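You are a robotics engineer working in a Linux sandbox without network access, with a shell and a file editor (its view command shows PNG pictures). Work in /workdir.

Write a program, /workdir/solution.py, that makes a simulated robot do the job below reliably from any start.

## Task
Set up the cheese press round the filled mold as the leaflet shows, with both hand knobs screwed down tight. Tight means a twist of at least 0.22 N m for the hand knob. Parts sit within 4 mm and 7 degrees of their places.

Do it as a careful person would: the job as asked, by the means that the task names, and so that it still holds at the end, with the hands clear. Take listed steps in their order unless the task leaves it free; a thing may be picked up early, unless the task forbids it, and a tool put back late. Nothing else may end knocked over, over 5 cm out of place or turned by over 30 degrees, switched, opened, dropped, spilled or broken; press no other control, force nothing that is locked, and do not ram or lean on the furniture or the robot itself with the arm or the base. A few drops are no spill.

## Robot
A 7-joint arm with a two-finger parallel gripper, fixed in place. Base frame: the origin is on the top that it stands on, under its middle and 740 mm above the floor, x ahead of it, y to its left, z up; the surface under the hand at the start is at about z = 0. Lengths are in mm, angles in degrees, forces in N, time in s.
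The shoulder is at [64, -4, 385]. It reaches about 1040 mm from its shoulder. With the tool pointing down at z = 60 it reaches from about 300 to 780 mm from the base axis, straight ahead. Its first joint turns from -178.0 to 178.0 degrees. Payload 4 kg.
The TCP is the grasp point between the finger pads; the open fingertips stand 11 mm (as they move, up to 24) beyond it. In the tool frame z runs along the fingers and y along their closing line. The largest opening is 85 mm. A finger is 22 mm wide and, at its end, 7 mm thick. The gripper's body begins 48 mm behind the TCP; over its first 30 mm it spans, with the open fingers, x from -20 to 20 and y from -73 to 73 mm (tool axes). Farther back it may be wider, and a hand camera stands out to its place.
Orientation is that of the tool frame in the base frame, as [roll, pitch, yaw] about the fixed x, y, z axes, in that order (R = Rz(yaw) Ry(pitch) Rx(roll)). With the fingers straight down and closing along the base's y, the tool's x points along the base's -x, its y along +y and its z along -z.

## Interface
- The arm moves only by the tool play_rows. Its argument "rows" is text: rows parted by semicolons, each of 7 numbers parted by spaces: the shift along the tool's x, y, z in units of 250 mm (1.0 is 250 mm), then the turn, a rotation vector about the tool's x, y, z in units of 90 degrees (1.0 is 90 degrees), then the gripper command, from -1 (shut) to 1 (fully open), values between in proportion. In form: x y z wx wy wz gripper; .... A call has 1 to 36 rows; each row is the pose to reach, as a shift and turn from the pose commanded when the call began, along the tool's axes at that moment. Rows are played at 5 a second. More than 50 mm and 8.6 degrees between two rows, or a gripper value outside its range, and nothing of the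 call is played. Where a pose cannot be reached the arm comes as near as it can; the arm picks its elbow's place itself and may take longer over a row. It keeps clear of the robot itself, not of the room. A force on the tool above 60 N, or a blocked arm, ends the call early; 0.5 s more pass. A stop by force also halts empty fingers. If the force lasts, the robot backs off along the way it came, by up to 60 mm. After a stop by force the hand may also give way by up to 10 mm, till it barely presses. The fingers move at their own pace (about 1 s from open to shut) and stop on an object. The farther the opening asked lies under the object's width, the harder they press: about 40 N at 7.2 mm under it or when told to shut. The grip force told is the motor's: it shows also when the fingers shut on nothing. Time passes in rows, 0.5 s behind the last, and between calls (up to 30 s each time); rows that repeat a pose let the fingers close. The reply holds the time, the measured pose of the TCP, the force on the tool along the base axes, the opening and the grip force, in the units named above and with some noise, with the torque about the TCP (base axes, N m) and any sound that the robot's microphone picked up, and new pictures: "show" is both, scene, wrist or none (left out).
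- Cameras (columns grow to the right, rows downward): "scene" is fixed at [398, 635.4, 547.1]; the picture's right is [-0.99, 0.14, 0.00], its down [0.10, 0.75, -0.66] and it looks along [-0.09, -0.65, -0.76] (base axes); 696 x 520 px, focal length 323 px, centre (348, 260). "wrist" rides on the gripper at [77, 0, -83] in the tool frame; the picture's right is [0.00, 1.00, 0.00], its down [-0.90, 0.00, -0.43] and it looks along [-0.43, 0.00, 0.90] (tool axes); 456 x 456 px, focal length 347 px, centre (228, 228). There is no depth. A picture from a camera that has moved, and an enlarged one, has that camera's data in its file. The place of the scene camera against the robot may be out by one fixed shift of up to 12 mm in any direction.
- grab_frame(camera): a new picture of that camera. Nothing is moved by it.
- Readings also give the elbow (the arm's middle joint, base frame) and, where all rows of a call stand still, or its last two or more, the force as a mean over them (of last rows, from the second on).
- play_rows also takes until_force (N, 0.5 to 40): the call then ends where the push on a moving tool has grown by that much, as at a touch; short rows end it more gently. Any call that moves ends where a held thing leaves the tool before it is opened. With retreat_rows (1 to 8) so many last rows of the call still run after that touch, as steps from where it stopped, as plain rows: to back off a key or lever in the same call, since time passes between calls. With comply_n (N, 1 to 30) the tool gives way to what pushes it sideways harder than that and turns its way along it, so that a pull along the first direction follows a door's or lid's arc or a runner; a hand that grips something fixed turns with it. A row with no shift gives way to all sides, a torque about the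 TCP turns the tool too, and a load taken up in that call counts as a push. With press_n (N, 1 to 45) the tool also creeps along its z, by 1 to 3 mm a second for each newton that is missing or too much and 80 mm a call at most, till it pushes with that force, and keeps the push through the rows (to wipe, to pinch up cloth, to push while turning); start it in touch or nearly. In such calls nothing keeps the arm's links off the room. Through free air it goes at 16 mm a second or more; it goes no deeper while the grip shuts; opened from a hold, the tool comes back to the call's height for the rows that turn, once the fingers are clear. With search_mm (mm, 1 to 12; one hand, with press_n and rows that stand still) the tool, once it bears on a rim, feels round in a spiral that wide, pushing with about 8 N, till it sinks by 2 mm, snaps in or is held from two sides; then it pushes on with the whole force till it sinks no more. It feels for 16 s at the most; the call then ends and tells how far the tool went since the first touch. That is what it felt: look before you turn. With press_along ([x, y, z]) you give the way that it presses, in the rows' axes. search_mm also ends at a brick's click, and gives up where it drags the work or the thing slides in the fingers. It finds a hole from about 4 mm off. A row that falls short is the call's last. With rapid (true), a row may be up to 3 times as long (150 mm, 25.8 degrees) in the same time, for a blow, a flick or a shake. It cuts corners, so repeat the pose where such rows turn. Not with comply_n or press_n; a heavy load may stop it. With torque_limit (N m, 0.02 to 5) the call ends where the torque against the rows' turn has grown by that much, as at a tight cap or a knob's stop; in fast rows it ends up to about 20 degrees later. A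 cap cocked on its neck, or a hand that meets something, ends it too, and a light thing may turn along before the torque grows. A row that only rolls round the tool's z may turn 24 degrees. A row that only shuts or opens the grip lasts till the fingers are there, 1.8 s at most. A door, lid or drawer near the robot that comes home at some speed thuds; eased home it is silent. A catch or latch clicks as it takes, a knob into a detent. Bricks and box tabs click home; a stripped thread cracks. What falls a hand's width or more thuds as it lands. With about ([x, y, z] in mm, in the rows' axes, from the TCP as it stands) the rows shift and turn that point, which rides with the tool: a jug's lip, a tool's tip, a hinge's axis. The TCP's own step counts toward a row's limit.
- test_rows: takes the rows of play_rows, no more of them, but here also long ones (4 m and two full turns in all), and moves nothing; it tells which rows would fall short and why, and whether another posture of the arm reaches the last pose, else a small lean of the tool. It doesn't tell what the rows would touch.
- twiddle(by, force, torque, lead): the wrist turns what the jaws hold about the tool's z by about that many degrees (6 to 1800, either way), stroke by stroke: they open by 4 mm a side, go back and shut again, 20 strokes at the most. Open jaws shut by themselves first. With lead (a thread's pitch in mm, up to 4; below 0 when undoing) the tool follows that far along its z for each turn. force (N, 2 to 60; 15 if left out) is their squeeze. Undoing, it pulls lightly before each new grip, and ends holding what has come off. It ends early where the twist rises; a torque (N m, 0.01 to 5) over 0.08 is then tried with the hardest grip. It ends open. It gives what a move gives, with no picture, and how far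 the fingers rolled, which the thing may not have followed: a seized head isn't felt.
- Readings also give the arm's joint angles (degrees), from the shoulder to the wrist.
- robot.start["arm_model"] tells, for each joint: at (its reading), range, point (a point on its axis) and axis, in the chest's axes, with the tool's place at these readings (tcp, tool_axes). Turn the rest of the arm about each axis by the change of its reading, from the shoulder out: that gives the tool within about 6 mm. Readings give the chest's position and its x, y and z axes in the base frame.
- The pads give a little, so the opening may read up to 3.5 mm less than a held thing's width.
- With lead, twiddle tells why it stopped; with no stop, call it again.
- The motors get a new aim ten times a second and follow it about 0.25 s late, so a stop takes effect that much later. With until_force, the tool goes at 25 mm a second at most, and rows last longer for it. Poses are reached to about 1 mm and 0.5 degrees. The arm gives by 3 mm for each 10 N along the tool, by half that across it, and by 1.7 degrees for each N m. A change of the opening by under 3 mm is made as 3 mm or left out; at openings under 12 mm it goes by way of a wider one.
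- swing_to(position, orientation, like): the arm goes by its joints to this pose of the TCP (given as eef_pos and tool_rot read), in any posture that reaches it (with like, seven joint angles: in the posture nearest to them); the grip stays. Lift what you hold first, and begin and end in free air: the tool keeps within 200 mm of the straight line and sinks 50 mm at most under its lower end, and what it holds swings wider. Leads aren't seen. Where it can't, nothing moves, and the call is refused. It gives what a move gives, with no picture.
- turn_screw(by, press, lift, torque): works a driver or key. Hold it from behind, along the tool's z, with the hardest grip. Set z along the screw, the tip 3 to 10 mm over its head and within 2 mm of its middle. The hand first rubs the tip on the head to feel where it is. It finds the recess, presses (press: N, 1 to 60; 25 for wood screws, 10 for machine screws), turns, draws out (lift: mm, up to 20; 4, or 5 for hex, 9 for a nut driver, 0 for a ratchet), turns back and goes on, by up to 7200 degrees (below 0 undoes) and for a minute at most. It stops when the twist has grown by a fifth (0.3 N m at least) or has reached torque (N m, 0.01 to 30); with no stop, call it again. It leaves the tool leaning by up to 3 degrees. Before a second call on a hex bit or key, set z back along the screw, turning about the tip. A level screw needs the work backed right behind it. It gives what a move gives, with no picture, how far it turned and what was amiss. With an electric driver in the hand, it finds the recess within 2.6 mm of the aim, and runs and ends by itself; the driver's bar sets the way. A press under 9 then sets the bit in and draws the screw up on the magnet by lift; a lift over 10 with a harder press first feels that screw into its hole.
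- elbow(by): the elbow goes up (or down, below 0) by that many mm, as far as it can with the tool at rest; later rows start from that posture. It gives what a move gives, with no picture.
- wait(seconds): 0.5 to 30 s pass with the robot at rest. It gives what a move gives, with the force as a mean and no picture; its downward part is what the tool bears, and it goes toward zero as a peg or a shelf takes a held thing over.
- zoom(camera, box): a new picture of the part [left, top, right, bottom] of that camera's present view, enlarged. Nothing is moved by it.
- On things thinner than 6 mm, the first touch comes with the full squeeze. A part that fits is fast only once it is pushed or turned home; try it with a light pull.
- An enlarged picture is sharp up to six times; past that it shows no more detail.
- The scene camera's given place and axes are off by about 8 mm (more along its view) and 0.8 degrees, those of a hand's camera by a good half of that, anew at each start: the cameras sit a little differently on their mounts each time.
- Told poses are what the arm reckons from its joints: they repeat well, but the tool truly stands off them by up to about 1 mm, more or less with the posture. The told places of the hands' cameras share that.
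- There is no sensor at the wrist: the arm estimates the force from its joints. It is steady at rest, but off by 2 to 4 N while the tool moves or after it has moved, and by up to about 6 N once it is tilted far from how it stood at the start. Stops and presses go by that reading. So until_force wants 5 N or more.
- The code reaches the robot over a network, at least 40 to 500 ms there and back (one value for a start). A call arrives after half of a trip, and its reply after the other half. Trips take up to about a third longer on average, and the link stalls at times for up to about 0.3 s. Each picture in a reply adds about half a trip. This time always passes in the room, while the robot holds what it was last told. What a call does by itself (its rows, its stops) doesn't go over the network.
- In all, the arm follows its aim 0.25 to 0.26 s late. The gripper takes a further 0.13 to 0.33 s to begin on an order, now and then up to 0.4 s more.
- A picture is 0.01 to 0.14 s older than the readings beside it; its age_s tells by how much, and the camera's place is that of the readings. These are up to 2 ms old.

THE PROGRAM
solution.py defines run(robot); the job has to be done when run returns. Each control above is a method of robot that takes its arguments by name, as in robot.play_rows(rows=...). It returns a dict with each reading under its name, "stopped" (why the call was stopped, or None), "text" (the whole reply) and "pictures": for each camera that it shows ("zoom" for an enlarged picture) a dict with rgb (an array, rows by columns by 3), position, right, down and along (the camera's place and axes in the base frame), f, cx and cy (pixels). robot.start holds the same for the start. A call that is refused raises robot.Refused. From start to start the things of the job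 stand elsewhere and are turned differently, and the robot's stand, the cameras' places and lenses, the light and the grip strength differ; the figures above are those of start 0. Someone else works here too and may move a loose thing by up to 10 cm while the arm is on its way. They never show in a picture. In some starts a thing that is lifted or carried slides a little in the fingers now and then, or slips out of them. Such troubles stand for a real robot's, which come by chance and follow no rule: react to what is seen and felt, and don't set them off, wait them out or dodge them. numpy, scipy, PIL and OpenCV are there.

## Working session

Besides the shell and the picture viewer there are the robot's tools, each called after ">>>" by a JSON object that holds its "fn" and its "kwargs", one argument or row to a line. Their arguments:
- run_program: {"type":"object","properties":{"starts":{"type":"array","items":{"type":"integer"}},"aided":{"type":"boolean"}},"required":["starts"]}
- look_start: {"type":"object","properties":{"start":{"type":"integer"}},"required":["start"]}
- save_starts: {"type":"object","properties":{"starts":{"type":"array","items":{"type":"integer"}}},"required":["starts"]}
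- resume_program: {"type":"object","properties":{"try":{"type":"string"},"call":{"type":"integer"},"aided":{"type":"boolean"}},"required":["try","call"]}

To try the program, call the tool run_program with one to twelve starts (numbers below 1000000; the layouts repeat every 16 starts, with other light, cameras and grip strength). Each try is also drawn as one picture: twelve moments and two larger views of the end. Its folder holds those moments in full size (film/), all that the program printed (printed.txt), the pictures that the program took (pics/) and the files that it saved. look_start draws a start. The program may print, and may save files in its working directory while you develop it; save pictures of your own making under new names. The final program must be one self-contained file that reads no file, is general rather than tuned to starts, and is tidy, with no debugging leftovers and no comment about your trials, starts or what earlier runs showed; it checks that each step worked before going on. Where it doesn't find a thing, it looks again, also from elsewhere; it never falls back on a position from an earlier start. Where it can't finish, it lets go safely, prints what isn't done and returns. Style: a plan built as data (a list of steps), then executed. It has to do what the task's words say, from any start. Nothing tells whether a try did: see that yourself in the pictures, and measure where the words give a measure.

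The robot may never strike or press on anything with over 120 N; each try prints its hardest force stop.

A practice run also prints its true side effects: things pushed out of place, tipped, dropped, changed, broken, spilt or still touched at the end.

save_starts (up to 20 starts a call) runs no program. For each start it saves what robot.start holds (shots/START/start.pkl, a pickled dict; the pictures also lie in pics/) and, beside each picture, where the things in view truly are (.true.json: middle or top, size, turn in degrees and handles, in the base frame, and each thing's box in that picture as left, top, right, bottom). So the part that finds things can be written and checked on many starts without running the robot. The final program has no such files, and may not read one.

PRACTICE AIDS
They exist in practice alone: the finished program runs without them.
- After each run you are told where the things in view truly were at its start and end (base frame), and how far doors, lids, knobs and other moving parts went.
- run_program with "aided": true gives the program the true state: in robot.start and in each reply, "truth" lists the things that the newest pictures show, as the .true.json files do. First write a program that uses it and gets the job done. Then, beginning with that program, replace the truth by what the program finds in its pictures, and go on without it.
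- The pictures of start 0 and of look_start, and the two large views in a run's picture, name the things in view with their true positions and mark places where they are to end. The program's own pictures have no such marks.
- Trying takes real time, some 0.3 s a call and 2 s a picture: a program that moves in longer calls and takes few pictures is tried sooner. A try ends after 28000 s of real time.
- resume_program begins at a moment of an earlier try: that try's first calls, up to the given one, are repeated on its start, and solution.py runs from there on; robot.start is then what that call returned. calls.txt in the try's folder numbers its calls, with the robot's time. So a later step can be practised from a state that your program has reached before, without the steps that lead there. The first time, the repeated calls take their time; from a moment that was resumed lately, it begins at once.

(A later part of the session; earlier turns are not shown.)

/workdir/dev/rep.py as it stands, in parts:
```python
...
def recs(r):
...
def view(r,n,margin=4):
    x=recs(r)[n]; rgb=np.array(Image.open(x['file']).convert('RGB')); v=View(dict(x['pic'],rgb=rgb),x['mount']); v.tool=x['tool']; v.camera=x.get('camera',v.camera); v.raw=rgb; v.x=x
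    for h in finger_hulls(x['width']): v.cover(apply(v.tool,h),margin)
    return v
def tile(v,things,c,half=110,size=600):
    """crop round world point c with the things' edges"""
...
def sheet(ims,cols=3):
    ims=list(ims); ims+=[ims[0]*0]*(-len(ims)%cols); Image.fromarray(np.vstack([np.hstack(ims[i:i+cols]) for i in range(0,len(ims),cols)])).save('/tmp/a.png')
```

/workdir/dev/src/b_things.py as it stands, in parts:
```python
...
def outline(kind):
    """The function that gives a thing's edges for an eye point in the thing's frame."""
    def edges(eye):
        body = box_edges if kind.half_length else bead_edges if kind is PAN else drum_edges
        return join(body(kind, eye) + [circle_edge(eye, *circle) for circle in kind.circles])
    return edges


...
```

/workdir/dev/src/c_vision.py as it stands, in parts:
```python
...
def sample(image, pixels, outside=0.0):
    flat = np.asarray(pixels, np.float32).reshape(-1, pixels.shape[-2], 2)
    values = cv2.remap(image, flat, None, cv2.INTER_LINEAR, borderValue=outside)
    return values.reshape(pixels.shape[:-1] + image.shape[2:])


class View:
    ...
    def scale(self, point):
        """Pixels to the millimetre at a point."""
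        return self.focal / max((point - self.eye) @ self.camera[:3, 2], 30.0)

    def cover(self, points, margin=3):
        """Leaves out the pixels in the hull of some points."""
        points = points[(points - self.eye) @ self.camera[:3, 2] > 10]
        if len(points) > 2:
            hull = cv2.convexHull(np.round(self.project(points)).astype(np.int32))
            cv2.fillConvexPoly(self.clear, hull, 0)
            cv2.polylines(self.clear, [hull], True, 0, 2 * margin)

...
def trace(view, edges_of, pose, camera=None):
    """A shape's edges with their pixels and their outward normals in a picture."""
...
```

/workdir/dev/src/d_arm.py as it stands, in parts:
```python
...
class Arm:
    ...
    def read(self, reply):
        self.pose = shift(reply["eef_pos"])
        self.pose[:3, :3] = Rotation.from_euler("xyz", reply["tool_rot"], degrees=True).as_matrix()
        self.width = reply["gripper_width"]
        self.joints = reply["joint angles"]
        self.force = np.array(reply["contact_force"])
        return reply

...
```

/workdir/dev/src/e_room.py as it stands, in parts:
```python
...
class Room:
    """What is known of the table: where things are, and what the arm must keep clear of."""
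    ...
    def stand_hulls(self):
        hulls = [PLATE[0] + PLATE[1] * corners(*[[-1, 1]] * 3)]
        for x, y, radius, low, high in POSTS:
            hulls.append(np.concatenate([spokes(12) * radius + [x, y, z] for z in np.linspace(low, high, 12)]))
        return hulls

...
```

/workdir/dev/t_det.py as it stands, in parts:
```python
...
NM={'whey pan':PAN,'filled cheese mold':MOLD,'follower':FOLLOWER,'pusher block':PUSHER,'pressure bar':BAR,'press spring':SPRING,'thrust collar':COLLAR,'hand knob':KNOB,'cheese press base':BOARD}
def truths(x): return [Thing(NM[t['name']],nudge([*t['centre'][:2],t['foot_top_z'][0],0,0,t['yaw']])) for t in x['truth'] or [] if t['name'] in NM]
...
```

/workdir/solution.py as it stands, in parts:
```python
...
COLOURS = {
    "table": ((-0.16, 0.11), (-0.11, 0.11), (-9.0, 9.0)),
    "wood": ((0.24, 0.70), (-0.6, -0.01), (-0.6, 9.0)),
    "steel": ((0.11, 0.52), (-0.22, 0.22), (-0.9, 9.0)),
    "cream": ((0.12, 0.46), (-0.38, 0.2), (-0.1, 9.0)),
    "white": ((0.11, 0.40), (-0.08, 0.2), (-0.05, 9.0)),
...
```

```bash
cd /workdir/dev; cat > t_col.py <<'E'
exec(open('/workdir/dev/t_det.py').read().split("if __name__")[0])
run=int(sys.argv[1])
A={k:[] for k in NM.values()}
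for s in map(int,sys.argv[2:]):
    R=recs((run,s)); S={k:[] for k in NM.values()}
    for n in list(R)[:8]:
        v=view((run,s),n); T=truths(v.x); room=Room()
        for h in room.stand_hulls(): v.cover(h)
        for t in T:
            e,px,nr=trace(v,outline(t.kind),t.pose); p=(px-nr*max(2.5,3*v.scale(t.middle)))[e.outer]
            ok=sample(v.clear,p)>.5
            if ok.mean()>.9: S[t.kind].append(sample(v.tone,p[ok]))
    for k,a in S.items():
        if a: A[k].append((s,np.percentile(np.concatenate(a),[15,50,85],axis=0)))
for k,a in A.items():
    P=np.array([p for s,p in a]); print(k.name,COLOURS[k.colour]); 
    for c in range(3): print('   ','rbg'[c],'p15',P[:,0,c],'\n      p85',P[:,2,c])
E
python3 t_col.py 13 0 1 2 3 4 6 8 9 11 13 14 15 | grep -v "^$" | paste - - - - - - - | sed 's/\t/\n/g' | tr -s ' ' | cut -c1-120
```

```text
whey pan ((0.11, 0.52), (-0.22, 0.22), (-0.9, 9.0))
 r p15 [0.23 0.23 0.23 0.19 0.08 0.03 0.21 0.12 0.18 0.2 ] 
 p85 [0.26 0.34 0.3 0.28 0.29 0.31 0.31 0.32 0.33 0.3 ]
 b p15 [ 0.05 -0.04 0. -0.01 -0.06 -0.03 -0. -0.1 -0.06 -0.09] 
 p85 [0.07 0.09 0.09 0.08 0.11 0.13 0.12 0.06 0.08 0.1 ]
 g p15 [ 0.51 -0.13 0.13 -0.13 -0.4 -0.26 -0.21 -0.62 -0.43 -0.36] 
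 p85 [0.74 0.66 0.75 0.56 0.66 0.72 0.62 0.34 0.49 0.37]
filled mold ((0.12, 0.46), (-0.38, 0.2), (-0.1, 9.0))
 r p15 [0.24 0.2 0.2 0.16 0.2 0.23 0.19 0. 0.16 0.14 0.18] 
 p85 [0.28 0.26 0.29 0.23 0.27 0.28 0.25 0.26 0.26 0.28 0.22]
 b p15 [-0.08 0.02 -0.02 0.02 -0. 0.02 0.01 -0.05 -0.05 -0.03 0.06] 
 p85 [0.03 0.1 0.09 0.08 0.09 0.09 0.1 0.1 0.09 0.06 0.11]
 g p15 [-0.04 0.39 0.44 0.34 0.19 0.51 0.36 -0.28 -0.27 -0.22 0.32] 
 p85 [0.61 0.74 0.69 0.51 0.67 0.62 0.61 0.57 0.47 0.52 0.51]
follower ((-9.0, 0.1), (0.17, 9.0), (-9.0, 9.0))
 r p15 [-0.28 -0.34 -0.25 -0.38 -0.29 -0.23 -0.31 -0.26 -0.36 -0.35 -0.38 -0.14] 
 p85 [-0.03 -0.1 -0.05 -0.08 0.05 0.01 -0.05 -0.09 -0.01 -0.1 -0.09 -0.04]
 b p15 [ 0.28 0.28 0.18 0.26 0.02 -0.01 0.15 0.27 0.08 0.23 0.21 0.24] 
 p85 [0.38 0.45 0.42 0.38 0.42 0.42 0.43 0.41 0.42 0.4 0.43 0.34]
 g p15 [-0.06 -0.85 -0.67 -0.75 -0.24 -0.33 -0.3 -0.41 -0.33 -0.56 -0.26 -0.37] 
 p85 [ 0.2 0.27 0.27 0.15 0.22 0.11 0.23 0.19 0.08 0.12 -0.01 0.11]
pusher block ((0.48, 9.0), (-9.0, -0.15), (-9.0, 0.2))
 r p15 [0.51 0.56 0.31 0.49 0.05 0.69 0.04 0.33 0.15 0.2 ] 
 p85 [0.78 0.74 0.77 0.65 0.8 0.75 0.81 0.77 0.74 0.74]
 b p15 [-0.61 -0.66 -0.63 -0.48 -0.83 -0.83 -1.19 -0.98 -0.71 -0.93] 
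 p85 [-0.21 -0.43 -0.13 -0.32 -0.02 -0.59 -0.08 -0.11 -0.04 -0.11]
 g p15 [-0.76 -1.34 -1.19 -1.1 -0.87 -1.44 -0.58 -1.29 -0.88 -1.18] 
 p85 [-0.1 -0.16 -0.03 -0.05 0.03 -0.22 -0.15 -0.06 0.05 -0.31]
pressure bar ((0.48, 9.0), (-9.0, -0.15), (-9.0, 0.2))
 r p15 [0.65 0.06 0.59 0.64 0.68 0.61 0.03 0.15] 
 p85 [0.81 0.81 0.68 0.68 0.72 0.67 0.77 0.71]
 b p15 [-1.11 -1.01 -0.59 -0.47 -0.68 -0.51 -0.96 -0.67] 
 p85 [-0.47 -0.08 -0.34 -0.4 -0.48 -0.37 -0.05 -0.06]
 g p15 [-0.81 -0.75 -0.23 -0.15 -0.26 -0.2 -0.43 -0.56] 
 p85 [-0.08 -0.15 -0.12 -0.04 -0.18 -0.08 -0.09 -0.18]
spring ((-9.0, 0.05), (-9.0, -0.15), (-9.0, 9.0))
 r p15 [-1.14 -1.17 -0.86 -1.13 -0.94 -0.98 -0.8 -0.96 -0.8 -1.01 -0.88 -0.84] 
 p85 [-0.38 -0.47 -0.08 -0.22 -0.04 -0.01 0. -0.23 0.03 -0.21 -0.1 -0.21]
 b p15 [-1. -1.31 -0.97 -1.25 -1.03 -1.12 -0.96 -1.16 -1.11 -1.07 -1.04 -1.14] 
 p85 [-0.38 -0.6 -0.09 -0.25 0. -0.01 -0.03 -0.23 -0.02 -0.25 -0.17 -0.25]
 g p15 [-0.82 -0.96 -1.21 -1.15 -0.72 -0.88 -1.06 -0.92 -0.91 -1.26 -1.29 -0.96] 
 p85 [-0.1 -0.21 -0.27 -0.18 -0.22 -0.1 0.09 -0.03 0.06 -0.32 0.11 -0.14]
thrust collar ((0.11, 0.4), (-0.08, 0.2), (-0.05, 9.0))
 r p15 [0.25 0.2 0.21 0.16 0.05 0.07 0.08 0.19 0.11 0.18 0.05 0.13] 
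 p85 [0.27 0.24 0.23 0.2 0.24 0.25 0.24 0.22 0.24 0.24 0.26 0.22]
 b p15 [ 0.01 0.02 0.05 -0. -0.03 -0.03 0.02 0.07 -0.04 -0.03 -0.01 0.04] 
 p85 [0.03 0.08 0.07 0.09 0.08 0.1 0.1 0.11 0.09 0.11 0.08 0.13]
 g p15 [ 0.39 0.19 0.61 -0.05 -0.29 -0.36 0.1 0.39 -0.24 -0.21 -0.21 0.07] 
 p85 [0.61 0.74 0.65 0.59 0.69 0.67 0.71 0.68 0.64 0.61 0.64 0.56]
hand knob ((0.1, 0.55), (-0.25, 0.25), (-9.0, -0.15))
 r p15 [ 0.11 0.17 -0. 0.18 0.05 -0.04 0.3 0.16 0.03 0.14 0.06] 
 p85 [0.36 0.37 0.38 0.33 0.36 0.35 0.35 0.36 0.35 0.35 0.34]
 b p15 [-0.07 -0.09 -0.09 -0.06 -0.03 -0.05 -0.06 -0.1 -0.07 -0.12 -0.08] 
 p85 [ 0.02 0.05 0.02 0.01 0.01 0.01 0.02 -0.02 0.01 0. 0.01]
 g p15 [-1.3 -1.15 -1.15 -1.15 -0.86 -0.97 -1.1 -1.17 -0.81 -2.21 -0.96] 
 p85 [-0.88 -0.3 -0.15 -0.28 -0.26 -0.19 -0.42 -0.69 -0.34 -0.33 -0.46]
press base ((0.24, 0.8), (-0.7, 0.03), (-0.6, 9.0))
 r p15 [0.35 0.38 0.16 0.33 0.38 0.03 0.05 0.28 0.13 0.34 0.31 0.3 ] 
 p85 [0.42 0.42 0.45 0.42 0.43 0.4 0.42 0.39 0.4 0.37 0.43 0.37]
 b p15 [-0.18 -0.19 -0.27 -0.31 -0.37 -0.17 -0.18 -0.14 -0.16 -0.11 -0.19 -0.1 ] 
 p85 [-0.1 -0.12 -0.08 -0.06 -0.12 -0.02 -0.04 -0.05 -0.03 -0.05 -0.07 -0.04]
 g p15 [ 0.43 0.51 -0.33 0.07 -0.31 -0.37 -0.34 0.17 -0.29 0.35 0.23 0.34] 
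 p85 [0.49 0.58 0.54 0.42 0.55 0.51 0.55 0.5 0.44 0.39 0.53 0.4 ]
```

```bash
cd /workdir/dev; cat > /tmp/t.py <<'E'
exec(open('/workdir/dev/t_det.py').read().split("if __name__")[0])
R=recs((13,11)); ims=[]
for n in R:
    if n<55: continue
    x=R[n]; k=[t for t in x['truth'] or [] if t['name']=='hand knob']
    print(n,x['by'],[(t['centre'],t['foot_top_z']) for t in k])
print(k[0])
for n in (66,67,68,69):
    v=view((13,11),n); k=[t for t in v.x['truth'] or [] if t['name']=='hand knob' and t['centre'][2]<30]
    if k: ims.append(tile(v,[],k[0]['centre'],half=28*v.scale(np.array(k[0]['centre'])),size=450))
sheet(ims,4)
E
python3 /tmp/t.py
```

```text
55 add_part/carry_out [([926.0, -280.0, 12.0], [0.0, 23.0]), ([806.0, -449.0, 12.0], [0.0, 23.0])]
56 look_at_table/measure [([926.0, -280.0, 12.0], [0.0, 23.0]), ([806.0, -449.0, 12.0], [0.0, 23.0])]
57 reach_for/pick_up [([926.0, -280.0, 12.0], [0.0, 23.0]), ([806.0, -449.0, 12.0], [0.0, 23.0])]
58 look_at_table/measure [([926.0, -280.0, 12.0], [0.0, 23.0]), ([609.0, -399.0, 12.0], [0.0, 23.0])]
59 reach_for/pick_up [([926.0, -280.0, 12.0], [0.0, 23.0]), ([609.0, -399.0, 12.0], [0.0, 23.0])]
60 set_aside/fetch [([689.0, -59.0, 52.0], [40.0, 64.0]), ([609.0, -399.0, 12.0], [0.0, 23.0])]
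61 look_at_table/measure [([688.0, -59.0, 12.0], [0.0, 23.0]), ([609.0, -399.0, 12.0], [0.0, 23.0])]
62 reach_for/pick_up [([688.0, -59.0, 12.0], [0.0, 23.0]), ([609.0, -399.0, 12.0], [0.0, 23.0])]
63 bring_over/lower_onto [([598.0, -251.0, 253.0], [241.0, 265.0]), ([609.0, -399.0, 12.0], [0.0, 23.0])]
64 look_at_table/search [([618.0, -260.0, 225.0], [213.0, 236.0]), ([609.0, -399.0, 12.0], [0.0, 23.0])]
65 look_at_table/search [([618.0, -260.0, 225.0], [213.0, 236.0]), ([609.0, -399.0, 12.0], [0.0, 23.0])]
66 look_at_table/search [([618.0, -260.0, 225.0], [213.0, 236.0]), ([609.0, -399.0, 12.0], [0.0, 23.0])]
67 look_at_table/search [([618.0, -260.0, 225.0], [213.0, 236.0]), ([609.0, -399.0, 12.0], [0.0, 23.0])]
68 look_at_table/search [([618.0, -260.0, 225.0], [213.0, 236.0]), ([609.0, -399.0, 12.0], [0.0, 23.0])]
69 look_at_table/measure [([618.0, -260.0, 225.0], [213.0, 236.0]), ([609.0, -399.0, 12.0], [0.0, 23.0])]
70 reach_for/pick_up [([618.0, -260.0, 225.0], [213.0, 236.0]), ([536.0, -431.0, 12.0], [0.0, 23.0])]
71 reach_for/pick_up [([618.0, -260.0, 225.0], [213.0, 236.0]), ([536.0, -431.0, 12.0], [0.0, 23.0])]
72 reach_for/pick_up [([618.0, -260.0, 225.0], [213.0, 236.0]), ([536.0, -431.0, 12.0], [0.0, 23.0])]
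{'name': 'hand knob', 'centre': [618.0, -260.0, 225.0], 'size': [41.0, 41.0, 23.0], 'yaw': 34.0, 'tilt': 0, 'foot_top_z': [213.0, 236.0]}
```

View /tmp/a.png

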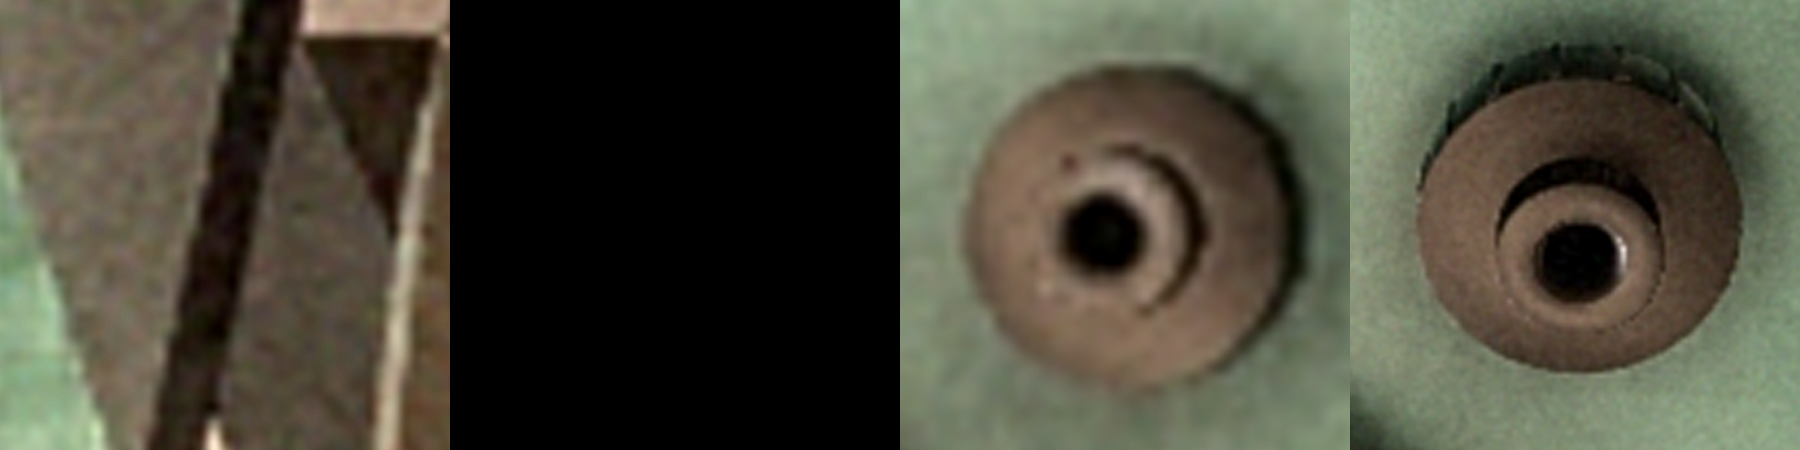

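```bash
cd /workdir/runs; for s in 2 6 9 11; do grep -E "placed" 013_start$s/notes.log | cut -d' ' -f5- | tr -s ' ' | paste -sd'|' | cut -c1-900; echo; done; for s in 2 6 9 11; do grep -E "\] press " 013_start$s/notes.log | cut -d' ' -f5 | paste -sd' '; grep -E "before closing" 013_start$s/notes.log | cut -d' ' -f6 | paste -sd' ';  grep -E "in hand" 013_start$s/notes.log | sed 's/[^[]*\[[^[]*\[//' | cut -d' ' -f1 | paste -sd' '; grep lowered 013_start$s/notes.log | cut -d' ' -f5 | paste -sd' '; done
```

```text
0.68 [-0.12 0.03 33. ] [-0.09 0.34 33.22] 0.07|0.94 [ 0.17 -0.12 37. ] [ 0.21 0.76 36.6 ] 0.18|0.91 [ 0.3 1.15 87. ] [ 0.39 1.38 86.91] 0.17|1.0 [ 1.26 1.93 99. ] [ 1.2 2.19 98.78] 0.13|0.88 [ 0.15 -0.28 145. ] [ 0.42 0.24 144.85] 0.29|0.58 [-89.86 0.57 163. ] [-89.17 0.15 162.99] 0.15|0.61 [ 90.53 1.75 163. ] [ 89.02 0.19 162.96] 0.11|0.95 [-89.71 -0.33 197. ] [-90.13 -0.03 197.02] 0.12|0.96 [ 90.22 -0.03 197. ] [ 90.44 0.66 196.95] 0.3

0.75 [ 1.13 2.04 33. ] [ 1.28 2.24 32.93] 0.26|0.8 [ 0.42 1.2 37. ] [ 0.44 1.22 36.59] 0.11|0.92 [ 0.09 -0.1 87. ] [ 0.15 0.37 86.8 ] 0.25|0.93 [-0.27 0.77 99. ] [-0.24 1.12 98.76] 0.01|0.92 [ -0.36 0.29 145. ] [ -0.14 0.26 144.75] 0.07|0.49 [-91.69 -0.37 163. ] [-91.15 0.44 162.98] 0.2|0.38 [ 89.18 0.62 163. ] [ 88.95 1.41 162.97] 0.06|0.94 [-90.21 0.14 197. ] [-90.47 0.31 197.05] 0.19|0.95 [ 89.81 -0.57 197. ] [ 89.97 -0.25 197.08] 0.41

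0.55 [ 0.37 0.34 33. ] [ 0.89 0.88 32.87] 0.39|0.98 [ 0.06 0.89 37. ] [-0.39 0.97 36.59] 0.15|0.93 [ 0.17 0.67 87. ] [ 0.07 0.97 86.74] 0.19|0.99 [ 0.17 1. 99. ] [-0. 0.86 98.88] 0.06|0.9 [ -0.2 -0.14 145. ] [ 0.14 -0.02 144.93] 0.08|0.56 [-90.16 0.55 163. ] [-90.23 0.17 162.96] 0.08|0.57 [ 90. -0.07 163. ] [ 89.76 -0.23 162.96] 0.14|0.96 [-89.99 0.1 197. ] [-90.16 0.38 197.08] 0.2|0.94 [ 90.58 0.5 197. ] [ 90.15 0.74 197.08] 0.26

0.49 [-0.19 -0.04 33. ] [-1.15 0.1 33. ] 0.34|0.81 [-0.17 0.53 37. ] [-0.3 0.34 36.57] 0.1|0.92 [-1.28 0.58 87. ] [-0.72 1.14 86.79] 0.22|0.97 [-1.23 1.57 99. ] [-0.87 1.11 98.85] 0.19|0.86 [ -0.08 0.17 145. ] [ -0.12 -0.05 144.75] 0.3|0.33 [-91.16 1.97 163. ] [-90.6 1.21 163.03] 0.95|0.47 [ 90.65 -1.88 163. ] [ 89.52 -0.45 162.95] 0.48|0.92 [-89.86 -0.43 197. ] [-90.48 -0.21 197.11] 0.29|0.91 [ 90.14 0.05 197. ] [ 89.99 0.33 197.08] 0.16

0.65 1.0 0.97 0.97 0.99 0.89 0.87 0.86 0.86 0.86 0.83
0.51 0.92 0.94 0.91 0.98 1.0 0.67 0.43 0.49 0.98 0.96 0.87 0.78
0.53 1. 0.93 0.91 0.86 0.95 0.56 0.46 0.33 0.98 0.98 0.73 0.78
34.22 36.78 86.93 98.98 144.55 163.89 164.46 197.27 197.29 216.32 215.1
0.7 1.03 0.95 0.9 1.0 0.93 0.92 0.97 0.92 0.91 0.86
0.48 0.94 0.98 0.91 0.94 0.91 1.02 0.66 0.7 0.97 0.97 0.82 0.81 0.85
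0.61 0.95 0.87 0.93 1. 0.91 0.93 0.38 0.67 0.87 1. 0.79 0.79 0.74
36.65 36.63 86.5 98.93 144.46 179.51 177.98 198.59 197.35 215.33 215.35
0.65 1.0 0.95 0.92 0.98 0.84 0.92 0.91 0.91 0.92 0.84
0.55 0.97 0.9 0.98 1.0 1.0 0.62 0.5 0.96 0.97 0.79 0.81
0.42 0.98 0.91 1. 0.95 0.97 0.75 0.59 1. 1. 0.74 0.71
28.8 36.81 86.96 98.69 144.64 163.79 164.06 196.99 198.54 214.8 214.75
0.65 1.0 0.93 0.92 1.0 0.96 0.87 0.94 0.93 0.94
0.51 0.97 0.86 0.94 0.96 1.0 0.36 0.6 0.99 0.98 0.99 0.83 0.96 0.84 0.0 0.01 0.01
0.55 0.93 0.92 0.89 0.94 0.84 0.34 0.69 0.98 0.95 0.98 0.97 0.86
33.55 37.08 86.66 98.28 147.15 180.61 214.46 198.0 198.23 214.67
```

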